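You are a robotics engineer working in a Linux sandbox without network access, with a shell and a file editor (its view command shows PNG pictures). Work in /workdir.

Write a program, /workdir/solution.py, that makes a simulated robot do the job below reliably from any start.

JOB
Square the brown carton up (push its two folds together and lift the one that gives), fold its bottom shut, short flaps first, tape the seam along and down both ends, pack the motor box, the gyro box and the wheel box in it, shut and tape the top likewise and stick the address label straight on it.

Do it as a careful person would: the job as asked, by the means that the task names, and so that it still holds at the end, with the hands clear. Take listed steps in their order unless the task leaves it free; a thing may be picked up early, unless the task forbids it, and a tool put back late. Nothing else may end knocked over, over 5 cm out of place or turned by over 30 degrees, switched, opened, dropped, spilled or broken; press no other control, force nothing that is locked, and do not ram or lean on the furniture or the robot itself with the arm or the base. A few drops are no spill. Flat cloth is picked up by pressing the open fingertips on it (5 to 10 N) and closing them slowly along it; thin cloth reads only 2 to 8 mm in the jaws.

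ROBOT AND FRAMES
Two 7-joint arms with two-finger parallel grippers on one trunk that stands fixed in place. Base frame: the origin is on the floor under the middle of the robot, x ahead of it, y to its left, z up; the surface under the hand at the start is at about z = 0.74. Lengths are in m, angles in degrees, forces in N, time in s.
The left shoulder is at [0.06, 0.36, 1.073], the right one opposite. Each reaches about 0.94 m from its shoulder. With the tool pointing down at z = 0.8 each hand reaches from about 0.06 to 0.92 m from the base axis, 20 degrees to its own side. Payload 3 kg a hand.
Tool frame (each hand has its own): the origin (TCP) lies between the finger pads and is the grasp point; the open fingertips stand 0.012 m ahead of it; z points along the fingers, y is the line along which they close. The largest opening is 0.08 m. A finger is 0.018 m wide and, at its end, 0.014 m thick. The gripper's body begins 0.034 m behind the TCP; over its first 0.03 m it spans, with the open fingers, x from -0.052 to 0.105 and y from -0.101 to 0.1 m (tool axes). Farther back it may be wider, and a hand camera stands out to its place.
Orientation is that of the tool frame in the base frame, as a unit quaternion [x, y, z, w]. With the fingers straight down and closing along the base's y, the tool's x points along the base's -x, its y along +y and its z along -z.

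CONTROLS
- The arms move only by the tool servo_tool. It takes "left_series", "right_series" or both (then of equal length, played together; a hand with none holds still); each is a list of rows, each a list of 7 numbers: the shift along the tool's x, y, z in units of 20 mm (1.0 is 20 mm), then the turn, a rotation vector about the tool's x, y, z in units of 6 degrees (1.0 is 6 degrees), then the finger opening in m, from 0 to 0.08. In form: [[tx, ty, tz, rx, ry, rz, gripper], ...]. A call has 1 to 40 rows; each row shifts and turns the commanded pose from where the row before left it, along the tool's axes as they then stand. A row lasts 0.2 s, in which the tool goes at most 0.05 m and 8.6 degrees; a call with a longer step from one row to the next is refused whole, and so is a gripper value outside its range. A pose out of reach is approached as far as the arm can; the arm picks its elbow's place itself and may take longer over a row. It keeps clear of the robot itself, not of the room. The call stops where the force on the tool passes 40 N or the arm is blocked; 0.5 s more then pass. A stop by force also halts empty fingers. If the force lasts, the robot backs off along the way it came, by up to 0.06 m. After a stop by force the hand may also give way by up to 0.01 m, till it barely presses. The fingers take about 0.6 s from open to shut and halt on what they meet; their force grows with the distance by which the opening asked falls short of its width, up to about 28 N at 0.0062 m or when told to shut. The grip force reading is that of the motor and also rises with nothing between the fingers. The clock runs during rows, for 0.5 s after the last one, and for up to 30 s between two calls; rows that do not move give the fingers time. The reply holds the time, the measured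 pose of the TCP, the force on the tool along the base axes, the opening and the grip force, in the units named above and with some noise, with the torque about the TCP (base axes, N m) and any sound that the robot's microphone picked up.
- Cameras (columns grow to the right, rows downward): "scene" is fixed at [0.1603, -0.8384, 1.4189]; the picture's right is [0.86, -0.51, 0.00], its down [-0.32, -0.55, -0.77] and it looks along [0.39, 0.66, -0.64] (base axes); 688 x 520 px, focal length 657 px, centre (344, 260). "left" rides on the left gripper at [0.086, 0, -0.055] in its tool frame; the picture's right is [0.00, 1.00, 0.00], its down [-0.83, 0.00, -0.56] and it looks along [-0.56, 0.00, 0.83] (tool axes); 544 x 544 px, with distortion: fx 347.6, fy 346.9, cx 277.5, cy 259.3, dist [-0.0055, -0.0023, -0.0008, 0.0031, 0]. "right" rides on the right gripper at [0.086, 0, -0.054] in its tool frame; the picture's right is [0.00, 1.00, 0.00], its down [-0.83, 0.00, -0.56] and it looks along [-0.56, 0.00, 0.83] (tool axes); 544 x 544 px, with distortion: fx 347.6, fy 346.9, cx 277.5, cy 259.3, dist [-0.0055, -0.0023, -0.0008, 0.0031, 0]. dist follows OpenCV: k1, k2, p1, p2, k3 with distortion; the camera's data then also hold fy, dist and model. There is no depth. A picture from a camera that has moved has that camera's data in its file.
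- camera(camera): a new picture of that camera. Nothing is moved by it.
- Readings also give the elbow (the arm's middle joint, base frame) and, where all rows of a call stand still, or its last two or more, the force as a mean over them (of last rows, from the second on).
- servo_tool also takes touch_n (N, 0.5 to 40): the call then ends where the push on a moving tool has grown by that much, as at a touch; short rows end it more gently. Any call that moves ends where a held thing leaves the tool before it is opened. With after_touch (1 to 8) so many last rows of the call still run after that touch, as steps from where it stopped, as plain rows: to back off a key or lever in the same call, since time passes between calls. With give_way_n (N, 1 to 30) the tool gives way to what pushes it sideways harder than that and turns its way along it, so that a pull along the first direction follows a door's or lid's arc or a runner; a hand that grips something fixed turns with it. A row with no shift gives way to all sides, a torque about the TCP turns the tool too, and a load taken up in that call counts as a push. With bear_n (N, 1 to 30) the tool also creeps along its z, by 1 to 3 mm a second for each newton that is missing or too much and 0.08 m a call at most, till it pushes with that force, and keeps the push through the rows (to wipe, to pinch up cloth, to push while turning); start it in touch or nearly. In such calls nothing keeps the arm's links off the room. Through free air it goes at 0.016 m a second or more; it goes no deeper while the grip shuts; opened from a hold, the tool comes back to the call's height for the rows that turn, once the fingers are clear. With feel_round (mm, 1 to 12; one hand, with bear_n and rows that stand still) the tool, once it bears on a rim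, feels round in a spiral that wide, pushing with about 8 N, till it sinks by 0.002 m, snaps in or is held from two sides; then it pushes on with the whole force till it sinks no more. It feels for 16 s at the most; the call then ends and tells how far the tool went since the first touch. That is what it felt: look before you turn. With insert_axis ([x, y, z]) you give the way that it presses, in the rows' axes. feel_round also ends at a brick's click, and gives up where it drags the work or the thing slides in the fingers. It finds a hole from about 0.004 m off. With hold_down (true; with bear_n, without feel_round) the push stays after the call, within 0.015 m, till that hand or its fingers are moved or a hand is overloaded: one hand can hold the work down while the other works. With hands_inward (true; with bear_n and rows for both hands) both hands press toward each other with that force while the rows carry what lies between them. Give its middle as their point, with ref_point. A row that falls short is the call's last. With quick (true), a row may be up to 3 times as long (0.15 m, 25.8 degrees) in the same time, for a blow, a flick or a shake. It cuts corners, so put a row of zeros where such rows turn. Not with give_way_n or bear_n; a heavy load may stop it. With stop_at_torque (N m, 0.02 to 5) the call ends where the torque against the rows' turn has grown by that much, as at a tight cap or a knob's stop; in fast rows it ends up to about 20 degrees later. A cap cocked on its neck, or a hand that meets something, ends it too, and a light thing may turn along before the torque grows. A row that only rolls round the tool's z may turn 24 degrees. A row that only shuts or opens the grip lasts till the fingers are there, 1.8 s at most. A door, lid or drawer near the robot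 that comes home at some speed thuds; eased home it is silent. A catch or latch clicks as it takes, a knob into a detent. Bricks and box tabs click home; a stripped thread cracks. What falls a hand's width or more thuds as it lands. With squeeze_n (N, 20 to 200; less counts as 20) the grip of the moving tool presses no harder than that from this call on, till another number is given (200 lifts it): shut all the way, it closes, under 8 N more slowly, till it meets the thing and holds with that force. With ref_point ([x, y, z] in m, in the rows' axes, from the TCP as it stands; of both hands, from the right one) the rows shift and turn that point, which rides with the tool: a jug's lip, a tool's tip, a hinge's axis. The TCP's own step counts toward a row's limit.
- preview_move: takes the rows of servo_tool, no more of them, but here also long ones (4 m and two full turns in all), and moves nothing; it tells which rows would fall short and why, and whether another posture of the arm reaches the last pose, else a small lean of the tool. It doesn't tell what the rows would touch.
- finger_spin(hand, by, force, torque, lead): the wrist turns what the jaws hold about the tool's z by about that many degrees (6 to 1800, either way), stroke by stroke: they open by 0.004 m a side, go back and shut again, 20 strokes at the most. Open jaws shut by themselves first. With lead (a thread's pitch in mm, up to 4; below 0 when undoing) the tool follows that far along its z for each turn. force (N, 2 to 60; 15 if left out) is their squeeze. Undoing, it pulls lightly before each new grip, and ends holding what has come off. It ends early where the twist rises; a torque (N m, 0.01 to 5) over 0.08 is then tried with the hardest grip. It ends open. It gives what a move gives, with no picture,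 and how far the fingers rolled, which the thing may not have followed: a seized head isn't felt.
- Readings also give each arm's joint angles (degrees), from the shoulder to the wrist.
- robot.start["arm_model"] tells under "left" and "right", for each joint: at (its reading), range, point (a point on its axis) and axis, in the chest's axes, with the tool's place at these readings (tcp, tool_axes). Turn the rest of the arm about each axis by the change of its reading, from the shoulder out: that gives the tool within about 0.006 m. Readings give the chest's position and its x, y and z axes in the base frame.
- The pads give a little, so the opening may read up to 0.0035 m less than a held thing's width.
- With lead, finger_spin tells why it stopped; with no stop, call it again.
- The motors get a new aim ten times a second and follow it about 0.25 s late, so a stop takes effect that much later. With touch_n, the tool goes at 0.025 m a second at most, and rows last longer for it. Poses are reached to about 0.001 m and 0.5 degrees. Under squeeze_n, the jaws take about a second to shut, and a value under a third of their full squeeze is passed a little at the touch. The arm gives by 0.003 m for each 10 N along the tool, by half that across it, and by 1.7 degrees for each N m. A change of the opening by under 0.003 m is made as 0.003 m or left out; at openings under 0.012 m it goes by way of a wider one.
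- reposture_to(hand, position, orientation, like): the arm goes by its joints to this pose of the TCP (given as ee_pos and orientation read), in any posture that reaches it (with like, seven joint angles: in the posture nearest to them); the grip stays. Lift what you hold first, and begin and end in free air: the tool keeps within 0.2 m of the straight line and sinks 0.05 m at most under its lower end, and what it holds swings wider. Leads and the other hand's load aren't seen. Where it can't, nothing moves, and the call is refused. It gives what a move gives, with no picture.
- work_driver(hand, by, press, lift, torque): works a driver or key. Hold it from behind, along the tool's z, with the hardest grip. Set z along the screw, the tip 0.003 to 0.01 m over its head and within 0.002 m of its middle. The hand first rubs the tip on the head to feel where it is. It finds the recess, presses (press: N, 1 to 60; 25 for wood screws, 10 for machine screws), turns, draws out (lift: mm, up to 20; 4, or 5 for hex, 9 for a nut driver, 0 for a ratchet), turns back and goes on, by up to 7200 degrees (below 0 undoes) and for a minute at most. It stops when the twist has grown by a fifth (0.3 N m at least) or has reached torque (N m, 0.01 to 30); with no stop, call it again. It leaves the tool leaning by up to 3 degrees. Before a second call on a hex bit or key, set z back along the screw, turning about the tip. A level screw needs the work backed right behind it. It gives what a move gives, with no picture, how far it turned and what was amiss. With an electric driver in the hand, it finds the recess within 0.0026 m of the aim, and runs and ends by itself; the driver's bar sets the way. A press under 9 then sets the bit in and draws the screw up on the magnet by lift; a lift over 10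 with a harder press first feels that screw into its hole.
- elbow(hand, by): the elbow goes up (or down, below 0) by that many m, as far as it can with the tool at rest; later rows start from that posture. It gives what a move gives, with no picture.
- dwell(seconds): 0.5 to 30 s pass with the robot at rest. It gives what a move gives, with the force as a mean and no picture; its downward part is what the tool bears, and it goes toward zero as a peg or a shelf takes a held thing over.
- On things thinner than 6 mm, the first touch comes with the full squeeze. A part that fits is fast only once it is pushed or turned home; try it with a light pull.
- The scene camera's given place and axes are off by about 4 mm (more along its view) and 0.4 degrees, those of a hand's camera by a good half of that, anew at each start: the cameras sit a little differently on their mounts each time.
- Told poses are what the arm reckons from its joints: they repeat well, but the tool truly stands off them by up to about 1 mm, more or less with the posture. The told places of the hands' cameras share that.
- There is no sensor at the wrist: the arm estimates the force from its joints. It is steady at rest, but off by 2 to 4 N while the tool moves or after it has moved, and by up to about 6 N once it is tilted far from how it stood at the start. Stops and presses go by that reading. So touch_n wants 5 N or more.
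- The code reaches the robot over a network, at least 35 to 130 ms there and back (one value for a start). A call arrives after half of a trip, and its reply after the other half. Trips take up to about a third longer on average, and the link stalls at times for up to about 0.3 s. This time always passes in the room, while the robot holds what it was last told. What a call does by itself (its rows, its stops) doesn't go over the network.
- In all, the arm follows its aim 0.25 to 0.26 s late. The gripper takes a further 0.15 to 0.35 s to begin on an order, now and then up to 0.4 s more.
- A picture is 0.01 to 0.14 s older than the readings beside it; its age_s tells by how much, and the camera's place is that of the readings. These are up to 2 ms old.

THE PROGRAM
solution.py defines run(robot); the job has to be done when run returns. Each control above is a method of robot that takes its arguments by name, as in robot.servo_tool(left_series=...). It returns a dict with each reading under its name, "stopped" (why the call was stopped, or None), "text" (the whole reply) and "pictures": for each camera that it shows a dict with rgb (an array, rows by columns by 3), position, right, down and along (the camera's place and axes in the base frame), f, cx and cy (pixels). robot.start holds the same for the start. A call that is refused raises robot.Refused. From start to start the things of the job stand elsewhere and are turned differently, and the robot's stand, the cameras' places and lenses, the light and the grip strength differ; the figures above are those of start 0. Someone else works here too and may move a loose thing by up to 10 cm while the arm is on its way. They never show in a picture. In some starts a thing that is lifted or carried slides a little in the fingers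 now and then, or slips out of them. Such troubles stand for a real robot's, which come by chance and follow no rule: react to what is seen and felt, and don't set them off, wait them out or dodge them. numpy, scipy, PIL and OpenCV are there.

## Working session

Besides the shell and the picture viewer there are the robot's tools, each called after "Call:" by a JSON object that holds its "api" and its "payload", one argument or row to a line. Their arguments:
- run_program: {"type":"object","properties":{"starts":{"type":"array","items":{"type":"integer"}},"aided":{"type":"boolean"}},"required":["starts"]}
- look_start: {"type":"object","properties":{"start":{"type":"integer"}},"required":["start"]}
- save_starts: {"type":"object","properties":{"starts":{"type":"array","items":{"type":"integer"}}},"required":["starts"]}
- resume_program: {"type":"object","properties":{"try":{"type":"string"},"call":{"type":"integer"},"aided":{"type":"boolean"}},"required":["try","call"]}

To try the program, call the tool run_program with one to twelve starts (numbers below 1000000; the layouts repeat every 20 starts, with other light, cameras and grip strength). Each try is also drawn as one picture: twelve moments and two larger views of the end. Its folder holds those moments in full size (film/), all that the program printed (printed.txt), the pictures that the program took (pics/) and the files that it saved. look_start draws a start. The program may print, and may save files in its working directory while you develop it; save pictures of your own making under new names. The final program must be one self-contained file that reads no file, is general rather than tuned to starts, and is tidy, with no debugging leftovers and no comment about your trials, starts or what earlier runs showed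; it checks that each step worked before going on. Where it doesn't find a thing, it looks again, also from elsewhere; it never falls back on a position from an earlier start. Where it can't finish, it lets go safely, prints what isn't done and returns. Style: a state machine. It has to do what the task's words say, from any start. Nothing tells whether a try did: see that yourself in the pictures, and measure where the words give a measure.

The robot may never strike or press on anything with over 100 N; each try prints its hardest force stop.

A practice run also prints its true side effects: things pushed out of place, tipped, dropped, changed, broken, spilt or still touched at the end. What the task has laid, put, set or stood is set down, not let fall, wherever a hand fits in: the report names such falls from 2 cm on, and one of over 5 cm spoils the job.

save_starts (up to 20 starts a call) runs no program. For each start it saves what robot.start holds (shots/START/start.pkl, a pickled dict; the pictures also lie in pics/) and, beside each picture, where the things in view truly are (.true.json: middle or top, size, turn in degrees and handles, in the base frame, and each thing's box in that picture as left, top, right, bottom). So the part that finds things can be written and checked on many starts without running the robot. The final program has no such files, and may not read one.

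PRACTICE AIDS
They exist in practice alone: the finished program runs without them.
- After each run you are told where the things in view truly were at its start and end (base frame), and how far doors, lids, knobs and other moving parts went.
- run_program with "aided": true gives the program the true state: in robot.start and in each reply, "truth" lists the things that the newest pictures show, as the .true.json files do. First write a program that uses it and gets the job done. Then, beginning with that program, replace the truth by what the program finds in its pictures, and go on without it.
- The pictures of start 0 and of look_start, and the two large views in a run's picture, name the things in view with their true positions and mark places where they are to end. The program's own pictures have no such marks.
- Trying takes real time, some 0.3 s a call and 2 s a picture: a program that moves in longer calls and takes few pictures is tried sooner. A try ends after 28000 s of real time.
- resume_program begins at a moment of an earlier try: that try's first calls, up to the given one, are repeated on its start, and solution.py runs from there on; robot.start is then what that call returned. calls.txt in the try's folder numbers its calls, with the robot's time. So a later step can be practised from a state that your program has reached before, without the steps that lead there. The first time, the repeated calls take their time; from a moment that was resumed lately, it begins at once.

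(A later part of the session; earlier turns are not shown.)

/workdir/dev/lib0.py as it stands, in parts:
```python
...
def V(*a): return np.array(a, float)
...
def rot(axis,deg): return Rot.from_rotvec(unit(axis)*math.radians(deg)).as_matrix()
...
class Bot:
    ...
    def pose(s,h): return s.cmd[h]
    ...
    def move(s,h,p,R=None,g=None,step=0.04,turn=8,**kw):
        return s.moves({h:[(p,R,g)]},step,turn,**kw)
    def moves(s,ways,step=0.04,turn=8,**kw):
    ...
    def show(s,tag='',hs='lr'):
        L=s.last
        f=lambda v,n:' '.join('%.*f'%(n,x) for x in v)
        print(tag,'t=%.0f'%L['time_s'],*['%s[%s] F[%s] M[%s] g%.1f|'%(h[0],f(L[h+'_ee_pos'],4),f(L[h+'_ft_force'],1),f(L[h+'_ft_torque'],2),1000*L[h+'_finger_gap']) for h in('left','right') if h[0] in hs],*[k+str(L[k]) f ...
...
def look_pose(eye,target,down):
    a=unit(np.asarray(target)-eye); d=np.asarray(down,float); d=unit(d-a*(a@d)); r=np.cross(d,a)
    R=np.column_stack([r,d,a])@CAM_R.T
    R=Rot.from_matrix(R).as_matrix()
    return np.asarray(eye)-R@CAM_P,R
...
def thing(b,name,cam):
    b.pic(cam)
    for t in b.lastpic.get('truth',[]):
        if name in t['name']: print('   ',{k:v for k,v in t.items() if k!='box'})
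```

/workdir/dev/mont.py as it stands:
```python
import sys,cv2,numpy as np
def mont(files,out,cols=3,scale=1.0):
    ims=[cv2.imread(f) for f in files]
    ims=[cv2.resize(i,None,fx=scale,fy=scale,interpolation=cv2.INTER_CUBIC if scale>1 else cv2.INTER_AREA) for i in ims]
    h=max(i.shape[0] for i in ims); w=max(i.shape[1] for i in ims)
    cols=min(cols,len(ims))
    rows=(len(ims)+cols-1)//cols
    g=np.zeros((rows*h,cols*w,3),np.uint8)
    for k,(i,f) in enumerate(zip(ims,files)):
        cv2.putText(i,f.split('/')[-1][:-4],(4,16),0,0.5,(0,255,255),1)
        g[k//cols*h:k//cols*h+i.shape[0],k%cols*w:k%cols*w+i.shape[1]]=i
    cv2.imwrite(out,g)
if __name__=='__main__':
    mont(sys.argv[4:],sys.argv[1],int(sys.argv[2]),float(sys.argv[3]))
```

```bash
cd /workdir && cat > dev/last.sh <<'EOF'
#!/bin/bash
# usage: last.sh cols scale pattern range
D=$(ls -d /workdir/runs/* | tail -1)
cut -c1-260 $D/log.txt
[ -n "$1" ] && python3 /workdir/dev/mont.py /workdir/tmp/m.png $1 $2 $(ls $D/pics/*$3.png | grep -v /000_ | sed -n "${4:-1,99}p")
EOF
chmod +x dev/last.sh; dev/last.sh 3 1.1 "" 3,8
```

```text
grip t=5 r[0.4966 -0.4853 0.7683] F[0.0 0.3 0.1] M[0.08 0.04 0.11] g21.9|
lift t=6 r[0.4966 -0.4857 0.8687] F[-0.3 1.3 -6.3] M[-0.21 0.35 -0.10] g21.9|
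    {'name': 'red tape gun', 'centre': [0.551, -0.477, 0.868], 'size': [0.307, 0.125, 0.058], 'yaw': -9.0, 'tilt': 1, 'foot_top_z': [0.837, 0.9], 'handles': [[0.456, -0.479, 0.87]]}
up t=11 r[0.7130 -0.2005 0.9953] F[-1.1 1.4 -3.5] M[0.27 0.05 0.07] g21.9|
    {'name': 'red tape gun', 'centre': [0.731, -0.201, 0.943], 'size': [0.307, 0.125, 0.058], 'yaw': 81.0, 'tilt': 91, 'foot_top_z': [0.789, 1.096], 'handles': [[0.713, -0.202, 1.036]]}
[-9.5, 38.7, 6.1, 96.1, 83.8, 90.7, 45.3]
    {'name': 'red tape gun', 'centre': [0.731, -0.201, 0.942], 'size': [0.307, 0.125, 0.058], 'yaw': 77.0, 'tilt': 91, 'foot_top_z': [0.789, 1.096], 'handles': [[0.713, -0.201, 1.036]]}
   STOP stopped in row 7 (right hand): the force on the tool changed by as much as was asked; the commanded pose now l
touch t=17 r[0.7130 -0.2002 0.9465] F[-3.0 1.1 -2.7] M[0.28 -0.03 -0.07] g21.9|
press t=18 r[0.7135 -0.1999 0.9464] F[-2.5 1.4 4.4] M[0.19 0.11 -0.07] g21.9|
    {'name': 'red tape gun', 'centre': [0.731, -0.2, 0.894], 'size': [0.307, 0.125, 0.058], 'yaw': 92.0, 'tilt': 90, 'foot_top_z': [0.74, 1.047], 'handles': [[0.714, -0.201, 0.987]]}
roll t=19 r[0.6933 -0.1996 0.9466] F[0.5 1.9 2.9] M[0.46 0.06 0.11] g21.9|
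    {'name': 'red tape gun', 'centre': [0.711, -0.2, 0.894], 'size': [0.307, 0.125, 0.058], 'yaw': 89.0, 'tilt': 90, 'foot_top_z': [0.74, 1.047], 'handles': [[0.694, -0.201, 0.987]]}
roll t=20 r[0.6737 -0.1993 0.9463] F[-0.6 1.3 2.8] M[0.49 0.04 0.17] g21.9|
roll t=22 r[0.6540 -0.1991 0.9464] F[0.2 1.9 3.1] M[0.62 0.09 0.18] g21.9|
    {'name': 'red tape gun', 'centre': [0.671, -0.2, 0.894], 'size': [0.307, 0.125, 0.058], 'yaw': 81.0, 'tilt': 90, 'foot_top_z': [0.74, 1.047], 'handles': [[0.654, -0.2, 0.987]]}
roll t=23 r[0.6332 -0.1994 0.9464] F[-1.1 1.8 3.8] M[0.58 0.07 -0.02] g21.9|
roll t=24 r[0.6137 -0.1999 0.9464] F[-1.5 1.0 5.4] M[0.36 -0.01 -0.01] g21.9|
    {'name': 'red tape gun', 'centre': [0.631, -0.2, 0.894], 'size': [0.307, 0.125, 0.058], 'yaw': 79.0, 'tilt': 90, 'foot_top_z': [0.74, 1.047], 'handles': [[0.613, -0.201, 0.987]]}
raise t=26 r[0.6078 -0.2004 0.9532] F[-2.5 0.1 -5.9] M[0.64 0.03 -0.15] g21.9|
raise t=27 r[0.6027 -0.1996 0.9635] F[-1.6 1.7 -6.4] M[0.69 -0.04 -0.04] g21.9|
raise t=28 r[0.5977 -0.2003 0.9732] F[-2.3 1.1 -6.0] M[0.69 0.00 -0.13] g21.9|
    {'name': 'red tape gun', 'centre': [0.615, -0.2, 0.92], 'size': [0.307, 0.125, 0.058], 'yaw': 98.0, 'tilt': 91, 'foot_top_z': [0.766, 1.074], 'handles': [[0.598, -0.201, 1.014]]}
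    {'name': 'red tape gun', 'centre': [0.615, -0.2, 0.92], 'size': [0.307, 0.125, 0.058], 'yaw': 98.0, 'tilt': 91, 'foot_top_z': [0.766, 1.074], 'handles': [[0.598, -0.201, 1.014]]}
```

View /workdir/tmp/m.png

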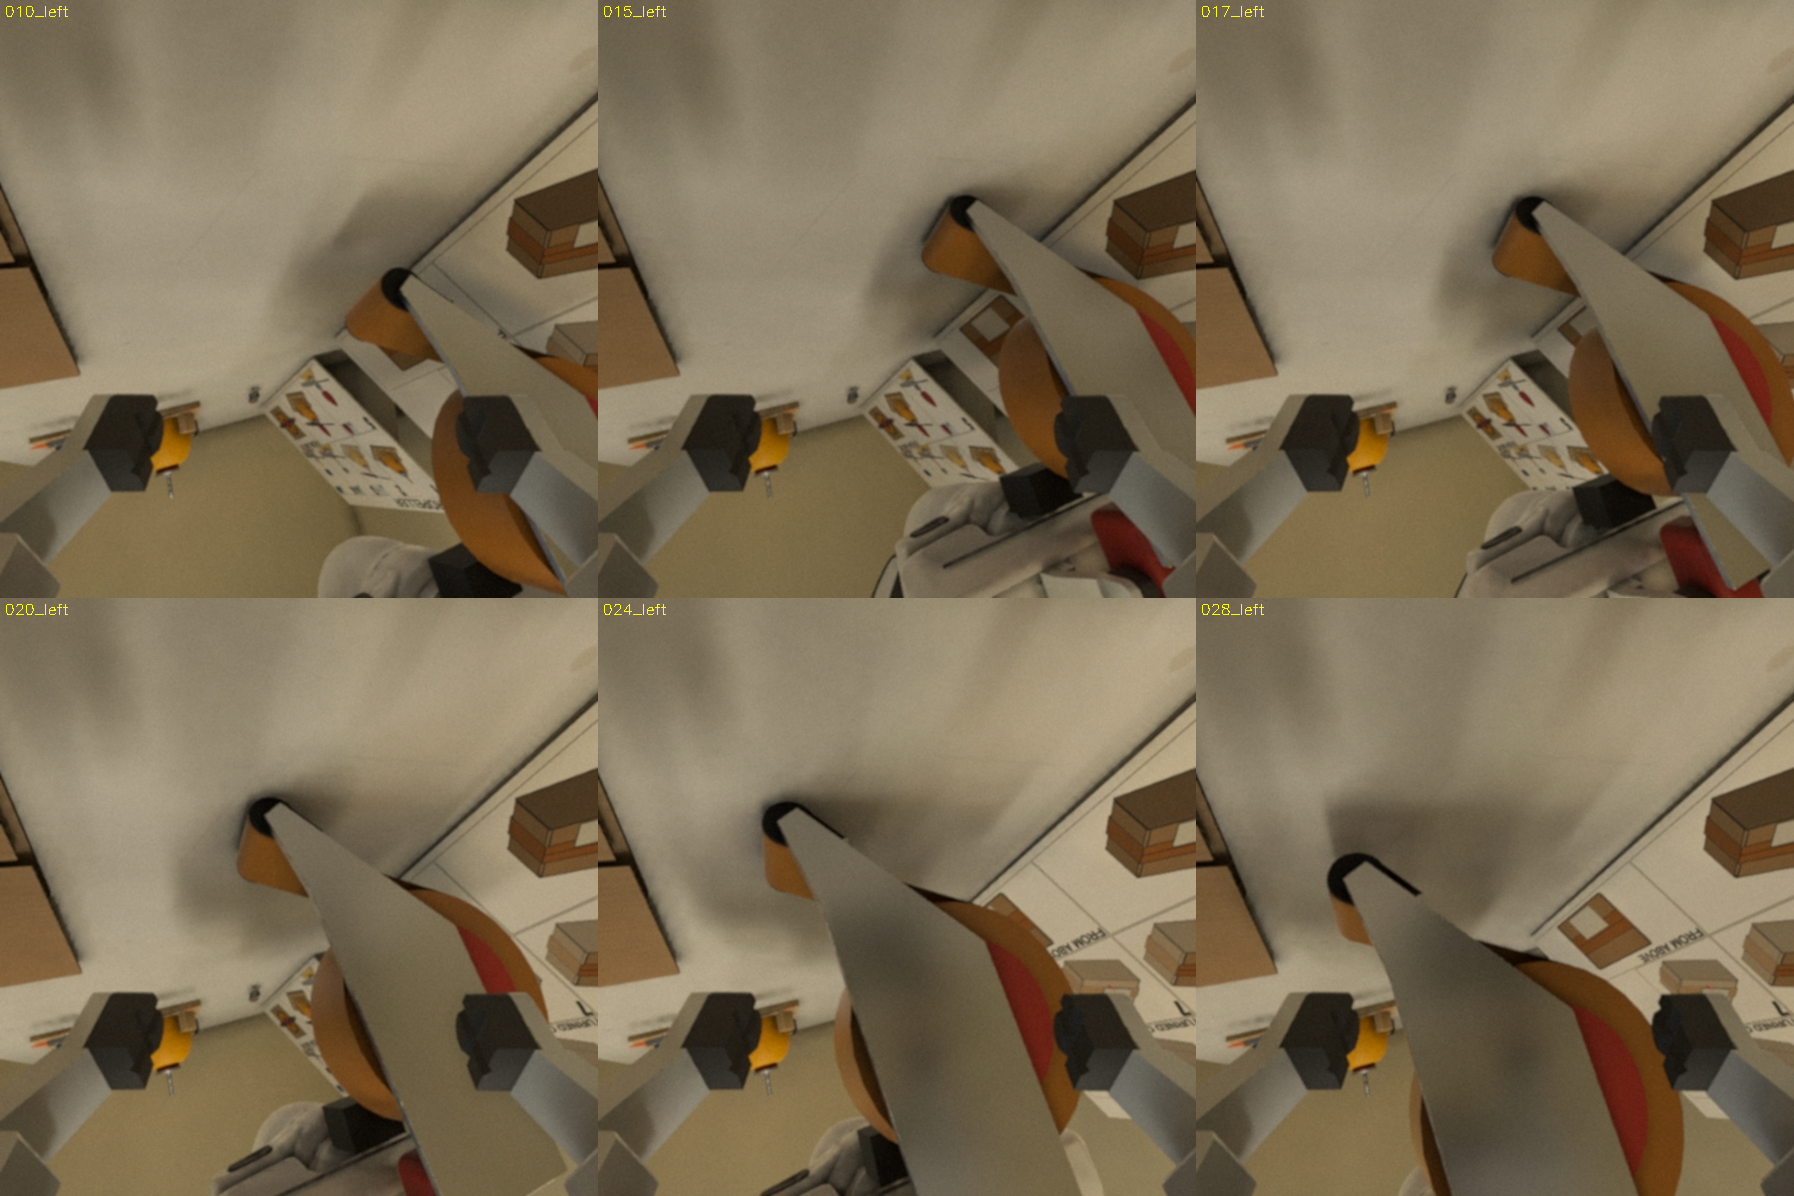

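```bash
cd /workdir && sed -n 5,12p runs/009_start12/calls.txt; cat > dev/e5.py <<'EOF'
ROLLER=V(0.194,-0.033,0.0)
G2T=np.diag([-1.,1,-1])
def gunR(a,m=-X):  # lean a: handle backward positive
    u=-Z*math.cos(math.radians(a))+m*math.sin(math.radians(a)); v=-Z*math.sin(math.radians(a))-m*math.cos(math.radians(a))
    return np.column_stack([u,v,np.cross(u,v)])
def run(robot):
    b=Bot(robot); b.grip['right']=0
    m=rot(Z,-4)@-X
    def at(c,a):
        G=gunR(a,m); return c-G@ROLLER,G@G2T,None
    p,Rl=look_pose(V(0.42,0.04,0.95),V(0.42,-0.15,0.76),V(0,-1,1))
    b.moves({'left':[(p+0.05*Z,Rl,None),(p,Rl,None)]})
    for c,a in [(V(0.45,-0.28,0.764),-15),(V(0.447,-0.125,0.762),0)]:
        b.moves({'right':[at(c+0.04*Z,a),at(c+0.015*Z,a)]})
        b.moves({'right':[at(c-0.015*Z,a)]},step=0.003,touch_n=6); b.show('touch','r')
        p,R=b.pose('right'); b.move('right',p-0.004*Z); b.show('press','r')
        for k in range(4):
            p,R=b.pose('right'); b.move('right',p+0.025*m,step=0.005); b.show('roll','r')
        thing(b,'gun','left')
        for k in range(3):
            p,R=b.pose('right'); b.move('right',p+0.01*Z+0.005*m,step=0.005); b.show('raise','r')
        thing(b,'gun','left'); thing(b,'tape','scene')
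EOF
cat dev/lib0.py dev/e5.py > solution.py
```

```text
5 6.2 s camera
6 10.7 s servo_tool
7 10.8 s camera
8 14.1 s servo_tool
9 14.2 s camera
10 14.9 s servo_tool
11 16.8 s servo_tool
12 17.5 s servo_tool
```

Call:
{"api": "resume_program", "payload": {
  "try": "009_start12",
  "call": 6,
  "aided": true
}}

```text
start 12: the program ran to its end; ended at 43 s after 27 calls; force stops 0; side effects: parcel gun is still touched; picture: runs/010_start12/film.png
truly, at the start (base frame, m): motor box middle [0.374, 0.034, 0.758], turned 130.0 degrees; brown carton inside top [0.362, -0.146, 0.811], turned -94.0 degrees; gyro box middle [0.375, 0.146, 0.753], turned 137.0 degrees; wheel box middle [0.479, 0.035, 0.755], turned -137.0 degrees; address label middle [0.621, 0.048, 0.815], turned -94.0 degrees; label feeder middle [0.659, 0.045, 0.777], turned -94.0 degrees; brown carton back top flap middle [0.47, -0.29, 0.75], turned to 0.0 degrees (shut 90.0, open 0.0); brown carton right top flap middle [0.464, -0.317, 0.744], turned to -0.0 degrees (shut 90.0, open 0.0); red tape gun middle [0.551, -0.476, 0.769], turned -9.0 degrees; brown carton back wall middle [0.391, -0.284, 0.75], turned to 178.0 degrees (shut 90.0, open 0.0); brown carton right wall middle [0.389, -0.312, 0.744], turned to 2.0 degrees (shut 90.0, open 0.0); brown carton front top flap middle [0.48, -0.155, 0.742], turned to 0.0 degrees (shut 90.0, open 0.0); brown carton left top flap middle [0.478, -0.127, 0.748], turned to 0.0 degrees (shut 90.0, open 0.0); carton leaflet middle [0.875, -0.258, 0.873], turned -91.0 degrees; brown carton left wall middle [0.403, -0.122, 0.748], turned to 2.0 degrees (shut 90.0, open 0.0); brown carton back bottom flap middle [0.312, -0.278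, 0.75], turned to 0.0 degrees (shut 90.0, open 0.0)
truly, at the end (base frame, m): brown carton middle [0.401, -0.149, 0.742], turned -94.0 degrees; motor box middle [0.374, 0.034, 0.758], turned 130.0 degrees; gyro box middle [0.375, 0.146, 0.753], turned 137.0 degrees; wheel box middle [0.479, 0.035, 0.755], turned -137.0 degrees; address label middle [0.621, 0.048, 0.815], turned -94.0 degrees; red tape gun middle [0.384, -0.121, 0.928], turned 72.0 degrees; brown carton left wall middle [0.403, -0.122, 0.748], turned to 2.0 degrees (shut 90.0, open 0.0); brown carton left top flap middle [0.478, -0.127, 0.748], turned to 0.2 degrees (shut 90.0, open 0.0); brown carton left bottom flap middle [0.328, -0.116, 0.748], turned to 0.4 degrees (shut 90.0, open 0.0); brown carton front top flap middle [0.479, -0.155, 0.742], turned to 0.1 degrees (shut 90.0, open 0.0); brown carton front bottom flap middle [0.322, -0.143, 0.742], turned to 0.1 degrees (shut 90.0, open 0.0); brown carton back wall middle [0.391, -0.284, 0.75], turned to 178.0 degrees (shut 90.0, open 0.0); brown carton back bottom flap middle [0.312, -0.278, 0.75], turned to 0.0 degrees (shut 90.0, open 0.0); brown carton back top flap middle [0.47, -0.29, 0.75], turned to 0.4 degrees (shut 90.0, open 0.0); label feeder middle [0.659, 0.045, 0.777], turned -94.0 degrees; brown carton right wall middle [0.389, -0.312, 0.744], turned to 2.0 degrees (shut 90.0, open 0.0)
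truly, parts that move: brown carton back top flap turns from 90 (shut) to 0 (open) degrees: 0 at the start, 0 to 0.4 on the way, 0.4 at the end; brown carton right top flap turns from 90 (shut) to 0 (open) degrees: -0 at the start, -0 to 0.1 on the way, 0.1 at the end; brown carton back wall turns from 90 (shut) to 0 (open) degrees: 178 at the start, 178 to 178 on the way, 178 at the end; brown carton right wall turns from 90 (shut) to 0 (open) degrees: 2 at the start, 2 to 2 on the way, 2 at the end; brown carton front top flap turns from 90 (shut) to 0 (open) degrees: 0 at the start, 0 to 0.1 on the way, 0.1 at the end; brown carton left top flap turns from 90 (shut) to 0 (open) degrees: 0 at the start, 0 to 0.4 on the way, 0.2 at the end; brown carton left wall turns from 90 (shut) to 0 (open) degrees: 2 at the start, 2 to 2 on the way, 2 at the end; brown carton back bottom flap turns from 90 (shut) to 0 (open) degrees: 0 at the start, 0 to 0 on the way, 0 at the end
```

```bash
cd /workdir && dev/last.sh 3 0.9 "" | grep -v name
```

```text
   STOP stopped in row 7 (right hand): the force on the tool changed by as much as was asked; the commanded pose now l
touch t=18 r[0.4317 -0.2783 0.9599] F[-2.1 1.4 -2.1] M[0.41 0.02 -0.02] g21.9|
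press t=19 r[0.4308 -0.2782 0.9592] F[-3.7 -0.1 9.8] M[0.43 -0.01 -0.06] g21.9|
roll t=21 r[0.4079 -0.2764 0.9589] F[-0.5 0.9 6.8] M[0.93 -0.52 0.17] g21.9|
roll t=22 r[0.3828 -0.2747 0.9588] F[0.4 1.0 8.4] M[0.80 -0.59 0.10] g21.9|
roll t=24 r[0.3580 -0.2731 0.9591] F[0.3 0.0 5.9] M[0.74 -0.50 0.08] g21.9|
roll t=25 r[0.3329 -0.2708 0.9591] F[-1.6 0.4 6.8] M[0.49 -0.30 -0.16] g21.9|
raise t=26 r[0.3273 -0.2712 0.9660] F[-3.0 1.8 -6.2] M[0.67 0.02 -0.19] g21.9|
raise t=28 r[0.3220 -0.2703 0.9752] F[-1.8 0.3 -5.2] M[0.64 0.02 -0.04] g21.9|
raise t=29 r[0.3172 -0.2701 0.9854] F[-2.6 1.2 -6.0] M[0.69 0.09 -0.12] g21.9|
   STOP stopped in row 7 (right hand): the force on the tool changed by as much as was asked; the commanded pose now l
touch t=33 r[0.4803 -0.1280 0.9569] F[-2.0 1.1 -3.6] M[0.58 -0.05 0.01] g21.9|
press t=34 r[0.4814 -0.1273 0.9566] F[-1.1 2.0 9.2] M[0.30 0.21 -0.01] g21.9|
roll t=35 r[0.4564 -0.1255 0.9563] F[-0.2 2.2 7.2] M[0.71 0.15 -0.07] g21.9|
roll t=37 r[0.4315 -0.1238 0.9561] F[-0.5 2.0 7.2] M[0.64 0.19 -0.07] g21.9|
roll t=38 r[0.4070 -0.1217 0.9562] F[0.3 0.8 8.7] M[0.63 0.06 0.16] g21.9|
roll t=40 r[0.3820 -0.1194 0.9562] F[0.9 1.9 8.3] M[0.67 0.09 0.11] g21.9|
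raise t=41 r[0.3755 -0.1195 0.9616] F[-0.6 0.5 -5.2] M[0.62 -0.03 0.00] g21.9|
raise t=42 r[0.3707 -0.1192 0.9717] F[-2.8 1.4 -4.7] M[0.67 0.07 -0.27] g21.9|
raise t=43 r[0.3667 -0.1197 0.9809] F[-0.4 1.5 -9.6] M[0.60 0.09 -0.22] g21.9|
```

View /workdir/tmp/m.png

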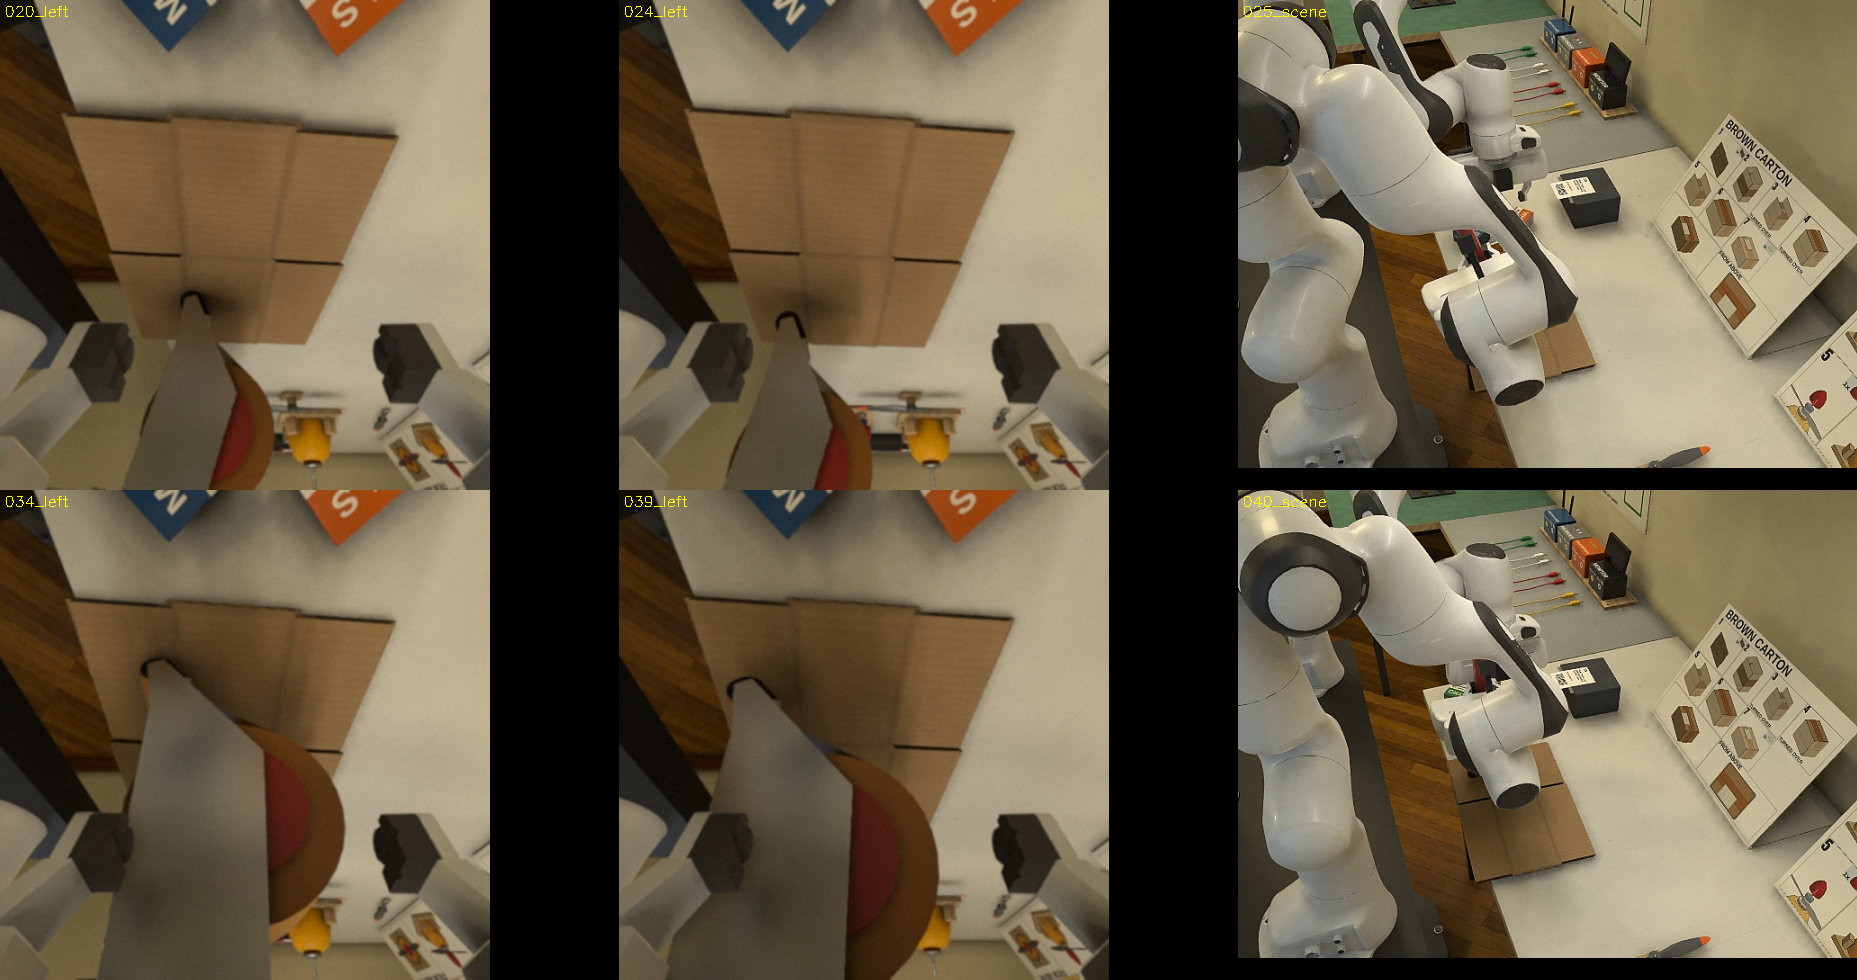

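```bash
cd /workdir; ls; ls dev runs; cat dev/lib0.py; cat dev/e3.py
```

```text
dev
pics
runs
shots
solution.py
start0
tmp
dev:
e1.py
e2.py
e3.py
e4.py
e5.py
last.sh
lib0.py
maps.py
mont.py
vis.py

runs:
002_start0
003_start0
004_start6
005_start6
006_start6
007_start6
008_start6
009_start12
010_start12
import math, os, sys, time, json
import numpy as np
import cv2
np.set_printoptions(suppress=True,linewidth=200)
from scipy.spatial.transform import Rotation as Rot

_log=open('log.txt','w')
import builtins
def print(*a,**k): builtins.print(*a,file=_log,flush=True)
def V(*a): return np.array(a, float)
def unit(v):
    v=np.asarray(v,float); return v/np.linalg.norm(v)
def frame(z, x=None, y=None):
    z=unit(z)
    if x is not None:
        x=np.asarray(x,float); x=unit(x-z*(x@z)); y=np.cross(z,x)
    else:
        y=np.asarray(y,float); y=unit(y-z*(y@z)); x=np.cross(y,z)
    return np.column_stack([x,y,z])
def rot(axis,deg): return Rot.from_rotvec(unit(axis)*math.radians(deg)).as_matrix()
X,Y,Z=np.eye(3)
DOWN=frame(-Z,x=-X)

class Bot:
    def __init__(s,robot):
        s.r=robot; s.last=robot.start; s.grip={h:robot.start[h+'_finger_gap'] for h in('left','right')}
        s.grip={h:min(0.08,max(0,g)) for h,g in s.grip.items()}
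        s.sync()
    def sync(s,hs=('left','right')):
        if not hasattr(s,'cmd'): s.cmd={}
        for h in hs: s.cmd[h]=s.meas(h)
    def pose(s,h): return s.cmd[h]
    def repost(s,h,p,R,like=None):
        kw={} if like is None else {'like':[float(v) for v in like]}
        s.last=s.r.reposture_to(hand=h,position=[float(v) for v in p],orientation=[float(v) for v in Rot.from_matrix(R).as_quat()],**kw); s.cmd[h]=(np.asarray(p,float),R)
        if s.last['stopped']: print('   STOP',s.last['stopped']); s.sync()
    def meas(s,h):
        return np.array(s.last[h+'_ee_pos'],float), Rot.from_quat(s.last[h+'_orientation']).as_matrix()
    def force(s,h): return np.array(s.last[h+'_ft_force'])
    def rows(s,h,poses):
        p,R=s.pose(h); out=[]
        for q,Q,g in poses:
            out.append([*(R.T@(q-p)/0.02),*(np.degrees(Rot.from_matrix(R.T@Q).as_rotvec())/6),float(g)])
            p,R=q,Q
        return [[float(v) for v in r] for r in out]
    def line(s,a,b,n,g):
        (p,R),(q,Q)=a,b
        w=Rot.from_matrix(R.T@Q).as_rotvec()
        return [(p+(q-p)*k/n,R@Rot.from_rotvec(w*k/n).as_matrix(),g) for k in range(1,n+1)]
    def count(s,a,b,step,turn):
        return max(1,math.ceil(max(np.linalg.norm(a[0]-b[0])/step,np.degrees(Rot.from_matrix(a[1].T@b[1]).magnitude())/turn)-1e-9))
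    def play(s,paths,**kw):
        n=max(len(v) for v in paths.values())
        paths={h:v+[v[-1]]*(n-len(v)) for h,v in paths.items()}
        for i in range(0,n,40):
            s.last=s.r.servo_tool(**{h+'_series':s.rows(h,v[i:i+40]) for h,v in paths.items()},**kw)
            for h,v in paths.items():
                s.grip[h]=v[min(i+39,n-1)][2]; s.cmd[h]=v[min(i+39,n-1)][:2]
            if s.last['stopped']:
                print('   STOP',s.last['stopped'][:110]); s.sync(paths if 'changed by' in s.last['stopped'] else ('left','right')); break
            for h in paths:
                e=s.meas(h)[0]-s.cmd[h][0]
                if np.linalg.norm(e)>0.004+0.0005*np.linalg.norm(s.force(h)): print('   OFF',h,np.round(e,4),[l for l in s.last['text'].split('\n') if ':' not in l[:40]])
        return s.last
    def move(s,h,p,R=None,g=None,step=0.04,turn=8,**kw):
        return s.moves({h:[(p,R,g)]},step,turn,**kw)
    def moves(s,ways,step=0.04,turn=8,**kw):
        cur={h:s.pose(h) for h in ways}; g={h:s.grip[h] for h in ways}; paths={h:[] for h in ways}
        for k in range(max(len(w) for w in ways.values())):
            tgt={}
            for h,w in ways.items():
                p,R,gg=w[min(k,len(w)-1)]
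                tgt[h]=(cur[h][0] if p is None else np.asarray(p,float),cur[h][1] if R is None else R)
                if gg is not None: g[h]=gg
            n=max(s.count(cur[h],tgt[h],step,turn) for h in ways)
            for h in ways:
                paths[h]+=s.line(cur[h],tgt[h],n,g[h]); cur[h]=tgt[h]
        return s.play(paths,**kw)
    def fingers(s,h,g,**kw):
        p,R=s.pose(h); return s.play({h:[(p,R,g)]},**kw)
    def pic(s,cam,name=None):
        r=s.r.camera(camera=cam)
        s.lastpic=r
        p=r['pictures'][cam]
        if name: cv2.imwrite(name+'.png',p['rgb'][...,::-1])
        return p
    def show(s,tag='',hs='lr'):
        L=s.last
        f=lambda v,n:' '.join('%.*f'%(n,x) for x in v)
        print(tag,'t=%.0f'%L['time_s'],*['%s[%s] F[%s] M[%s] g%.1f|'%(h[0],f(L[h+'_ee_pos'],4),f(L[h+'_ft_force'],1),f(L[h+'_ft_torque'],2),1000*L[h+'_finger_gap']) for h in('left','right') if h[0] in hs],*[k+str(L[k]) for k in L if 'sound' in k or 'hear' in k])
CAM_P=V(0.086,0,-0.055); CAM_R=np.column_stack([V(0,1,0),V(-0.828,0,-0.561),V(-0.561,0,0.828)])
def look_pose(eye,target,down):
    a=unit(np.asarray(target)-eye); d=np.asarray(down,float); d=unit(d-a*(a@d)); r=np.cross(d,a)
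    R=np.column_stack([r,d,a])@CAM_R.T
    R=Rot.from_matrix(R).as_matrix()
    return np.asarray(eye)-R@CAM_P,R
def truth(b,cam='scene',quiet=False):
    b.pic(cam)
    T={t['name'].replace('brown carton','C').strip():t for t in b.lastpic.get('truth',[])}
    if not quiet:
        s=''
        for n,t in T.items():
            if n.startswith('C ') and 'now' in t: s+=' %s=%g'%(''.join(w[0] for w in n.split()[1:]),t['now'])
        if 'C' in T: s+=' | C %s yaw %s tilt %s'%(T['C']['centre'],T['C']['yaw'],T['C']['tilt'])
        print('   truth'+s)
    return T

def thing(b,name,cam):
    b.pic(cam)
    for t in b.lastpic.get('truth',[]):
        if name in t['name']: print('   ',{k:v for k,v in t.items() if k!='box'})
def run(robot):
    b=Bot(robot)
    o=V(0.498,-0.112,0.74); ex=rot(Z,-95)@X; ey=np.cross(Z,ex)
    P=lambda s,h,w=0:o+ex*s+Z*h+ey*w
    def tool(d,tilt,s): # leaning back from push direction d; camera inside s=1
        z=-Z*math.cos(math.radians(tilt))+d*math.sin(math.radians(tilt))
        return frame(z,x=d*s)
    KL=V(-0.009,0,0.012); KR=V(0.009,0,0.012)
    RL=tool(ex,7,-1); RR=tool(-ex,20,1)
    pl=P(-0.102,0.003)-RL@KL; pr=P(0.24,0.0082)-RR@KR
    b.moves({'left':[(pl+0.1*Z,RL,0.04)],'right':[(pr+0.1*Z,RR,0.04)]}); b.show('above')
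    b.moves({'left':[(pl+0.005*Z,RL,0.04)],'right':[(pr,RR,0.04)]},step=0.02); b.show('down')
    for h in('left',):
        p,R=b.pose(h); b.move(h,p-0.015*Z,R,step=0.002,touch_n=6); b.show('table')
    b.move('left',b.pose('left')[0]-0.001*Z)
    b.move('right',pr-ex*0.02,RR,step=0.005); b.show('near')
    b.move('right',pr-ex*0.034,RR,step=0.002); b.show('push')
    p0=b.pose('right')[0]
    last=2
    for a in [10,20,30,40,50]:
        way=[]
        for t in np.arange(last+2,a+0.1,2):
            d=0.135*(ex*(math.cos(math.radians(t))-1)+Z*(math.sin(math.radians(t))-0.035))+ex*0.008*min(1,max(0,(t-10)/20))
            way.append((p0+d,RR,None))
        last=a
        b.moves({'right':way}); b.show('a=%d'%a); truth(b,'left')
    truth(b)
    for k in range(8):
        p,R=b.pose('right')
        b.move('right',p+ex*0.006,R,step=0.003); b.show('off'); truth(b,'left')
    b.move('right',p+ex*0.03+Z*0.05,R,step=0.01); b.show('off'); truth(b,'left')
    robot.dwell(seconds=3); truth(b)
```

```bash
cd /workdir; cat dev/vis.py dev/mont.py dev/last.sh; cat dev/e4.py; cat dev/e5.py
```

```text
import json,cv2,numpy as np
def load(path):
    path=path[:-4] if path.endswith('.png') else path
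    c=json.load(open(path+'.json'))
    c={k:(np.array(v) if isinstance(v,list) else v) for k,v in c.items()}
    c['rgb']=cv2.imread(path+'.png')[...,::-1].copy()
    return c
def KD(c):
    return np.array([[c['f'],0,c['cx']],[0,c.get('fy',c['f']),c['cy']],[0,0,1.]]), np.array(c.get('dist',np.zeros(5)),float)
def axes(c): return np.array([c['right'],c['down'],c['along']],float)
def project(c,P):
    P=np.asarray(P,float); q=(P.reshape(-1,3)-c['position'])@axes(c).T
    K,D=KD(c); x=q[:,0]/q[:,2]; y=q[:,1]/q[:,2]; r2=np.minimum(x*x+y*y,4); k=1+D[0]*r2+D[1]*r2*r2+D[4]*r2**3
    xd=x*k+2*D[2]*x*y+D[3]*(r2+2*x*x); yd=y*k+D[2]*(r2+2*y*y)+2*D[3]*x*y
    return np.stack([K[0,0]*xd+K[0,2],K[1,1]*yd+K[1,2]],-1).reshape(P.shape[:-1]+(2,))
def ray(c,uv):
    K,D=KD(c); n=cv2.undistortPoints(np.asarray(uv,float).reshape(-1,1,2),K,D).reshape(-1,2)
    d=np.c_[n,np.ones(len(n))]@axes(c); return d/np.linalg.norm(d,axis=1,keepdims=True)
def onz(c,uv,z):
    d=ray(c,uv); return c['position']+d*((z-c['position'][2])/d[:,2:])
def tri(obs):
    A=np.zeros((3,3)); b=np.zeros(3)
    for c,uv in obs:
        d=ray(c,uv)[0]; M=np.eye(3)-np.outer(d,d); A+=M; b+=M@c['position']
    return np.linalg.solve(A,b)
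def ortho(c,o,ex,ey,nx,ny,res):
    u,v=np.meshgrid(np.arange(nx),np.arange(ny))
    P=np.asarray(o)+u[...,None]*res*np.asarray(ex)+v[...,None]*res*np.asarray(ey)
    uv=project(c,P).astype(np.float32)
    return cv2.remap(c['rgb'],uv[...,0],uv[...,1],cv2.INTER_CUBIC)
def grid(im,res,o2,step=0.02,sx=1,sy=-1):
    im=im.copy(); h,w=im.shape[:2]
    for k in range(-100,100):
        x=k*step; u=int(round((x-o2[0])/res*sx))
        if 0<=u<w: cv2.line(im,(u,0),(u,h),(0,200,255),1); cv2.putText(im,'%.2f'%x,(u+1,10),0,0.35,(255,255,0),1)
        v=int(round((x-o2[1])/res*sy))
        if 0<=v<h: cv2.line(im,(0,v),(w,v),(0,200,255),1); cv2.putText(im,'%.2f'%x,(0,v-1),0,0.35,(255,255,0),1)
    return im
def save(n,im): cv2.imwrite(n,im[...,::-1])
import sys,cv2,numpy as np
def mont(files,out,cols=3,scale=1.0):
    ims=[cv2.imread(f) for f in files]
    ims=[cv2.resize(i,None,fx=scale,fy=scale,interpolation=cv2.INTER_CUBIC if scale>1 else cv2.INTER_AREA) for i in ims]
    h=max(i.shape[0] for i in ims); w=max(i.shape[1] for i in ims)
    cols=min(cols,len(ims))
    rows=(len(ims)+cols-1)//cols
    g=np.zeros((rows*h,cols*w,3),np.uint8)
    for k,(i,f) in enumerate(zip(ims,files)):
        cv2.putText(i,f.split('/')[-1][:-4],(4,16),0,0.5,(0,255,255),1)
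        g[k//cols*h:k//cols*h+i.shape[0],k%cols*w:k%cols*w+i.shape[1]]=i
    cv2.imwrite(out,g)
if __name__=='__main__':
    mont(sys.argv[4:],sys.argv[1],int(sys.argv[2]),float(sys.argv[3]))
#!/bin/bash
# usage: last.sh cols scale pattern range
D=$(ls -d /workdir/runs/* | tail -1)
cut -c1-260 $D/log.txt
[ -n "$1" ] && python3 /workdir/dev/mont.py /workdir/tmp/m.png $1 $2 $(ls $D/pics/*$3.png | grep -v /000_ | sed -n "${4:-1,99}p")
ROLLER=V(0.194,-0.033,0.0)
G2T=np.diag([-1.,1,-1])
def gunR(a,m=-X):  # lean a: handle backward positive
    u=-Z*math.cos(math.radians(a))+m*math.sin(math.radians(a)); v=-Z*math.sin(math.radians(a))-m*math.cos(math.radians(a))
    return np.column_stack([u,v,np.cross(u,v)])
def run(robot):
    b=Bot(robot)
    Rg=rot(Z,-9); g=V(0.551,-0.476,0.769)-Rg@V(0.0523,0.0173,0)
    R=Rg@G2T
    b.moves({'right':[(g+0.1*Z,R,0.05)],'left':[(V(0.5,0.2,1.05),None,None)]})
    b.move('right',g,R,step=0.02)
    b.fingers('right',0); b.show('grip','r')
    b.move('right',g+0.1*Z,R,step=0.02); b.show('lift','r'); thing(b,'gun','scene')
    def at(c,a):
        G=gunR(a); return c-G@ROLLER,G@G2T,None
    c=V(0.68,-0.2,0.752)
    b.moves({'right':[(g+0.25*Z,R,None),at(c+0.05*Z,0)]}); b.show('up','r'); thing(b,'gun','scene')
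    print(b.last['right_joint angles'])
    p,Rl=look_pose(V(0.56,-0.02,0.86),V(0.64,-0.2,0.78),V(0,-1,1))
    b.moves({'left':[(p+0.12*Z,Rl,None),(p,Rl,None)]}); thing(b,'gun','left')
    b.moves({'right':[at(c+0.015*Z,0)]})
    b.moves({'right':[at(c-0.015*Z,0)]},step=0.003,touch_n=6); b.show('touch','r')
    p,R=b.pose('right'); b.move('right',p-0.003*Z); b.show('press','r'); thing(b,'gun','left')
    for k in range(5):
        p,R=b.pose('right'); b.move('right',p-0.02*X,step=0.005); b.show('roll','r')
        if k%2==0: thing(b,'gun','left')
    for k in range(3):
        p,R=b.pose('right'); b.move('right',p+0.01*Z-0.005*X,step=0.005); b.show('raise','r')
    thing(b,'gun','left'); thing(b,'tape','scene')
ROLLER=V(0.194,-0.033,0.0)
G2T=np.diag([-1.,1,-1])
def gunR(a,m=-X):  # lean a: handle backward positive
    u=-Z*math.cos(math.radians(a))+m*math.sin(math.radians(a)); v=-Z*math.sin(math.radians(a))-m*math.cos(math.radians(a))
    return np.column_stack([u,v,np.cross(u,v)])
def run(robot):
    b=Bot(robot); b.grip['right']=0
    m=rot(Z,-4)@-X
    def at(c,a):
        G=gunR(a,m); return c-G@ROLLER,G@G2T,None
    p,Rl=look_pose(V(0.42,0.04,0.95),V(0.42,-0.15,0.76),V(0,-1,1))
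    b.moves({'left':[(p+0.05*Z,Rl,None),(p,Rl,None)]})
    for c,a in [(V(0.45,-0.28,0.764),-15),(V(0.447,-0.125,0.762),0)]:
        b.moves({'right':[at(c+0.04*Z,a),at(c+0.015*Z,a)]})
        b.moves({'right':[at(c-0.015*Z,a)]},step=0.003,touch_n=6); b.show('touch','r')
        p,R=b.pose('right'); b.move('right',p-0.004*Z); b.show('press','r')
        for k in range(4):
            p,R=b.pose('right'); b.move('right',p+0.025*m,step=0.005); b.show('roll','r')
        thing(b,'gun','left')
        for k in range(3):
            p,R=b.pose('right'); b.move('right',p+0.01*Z+0.005*m,step=0.005); b.show('raise','r')
        thing(b,'gun','left'); thing(b,'tape','scene')
```

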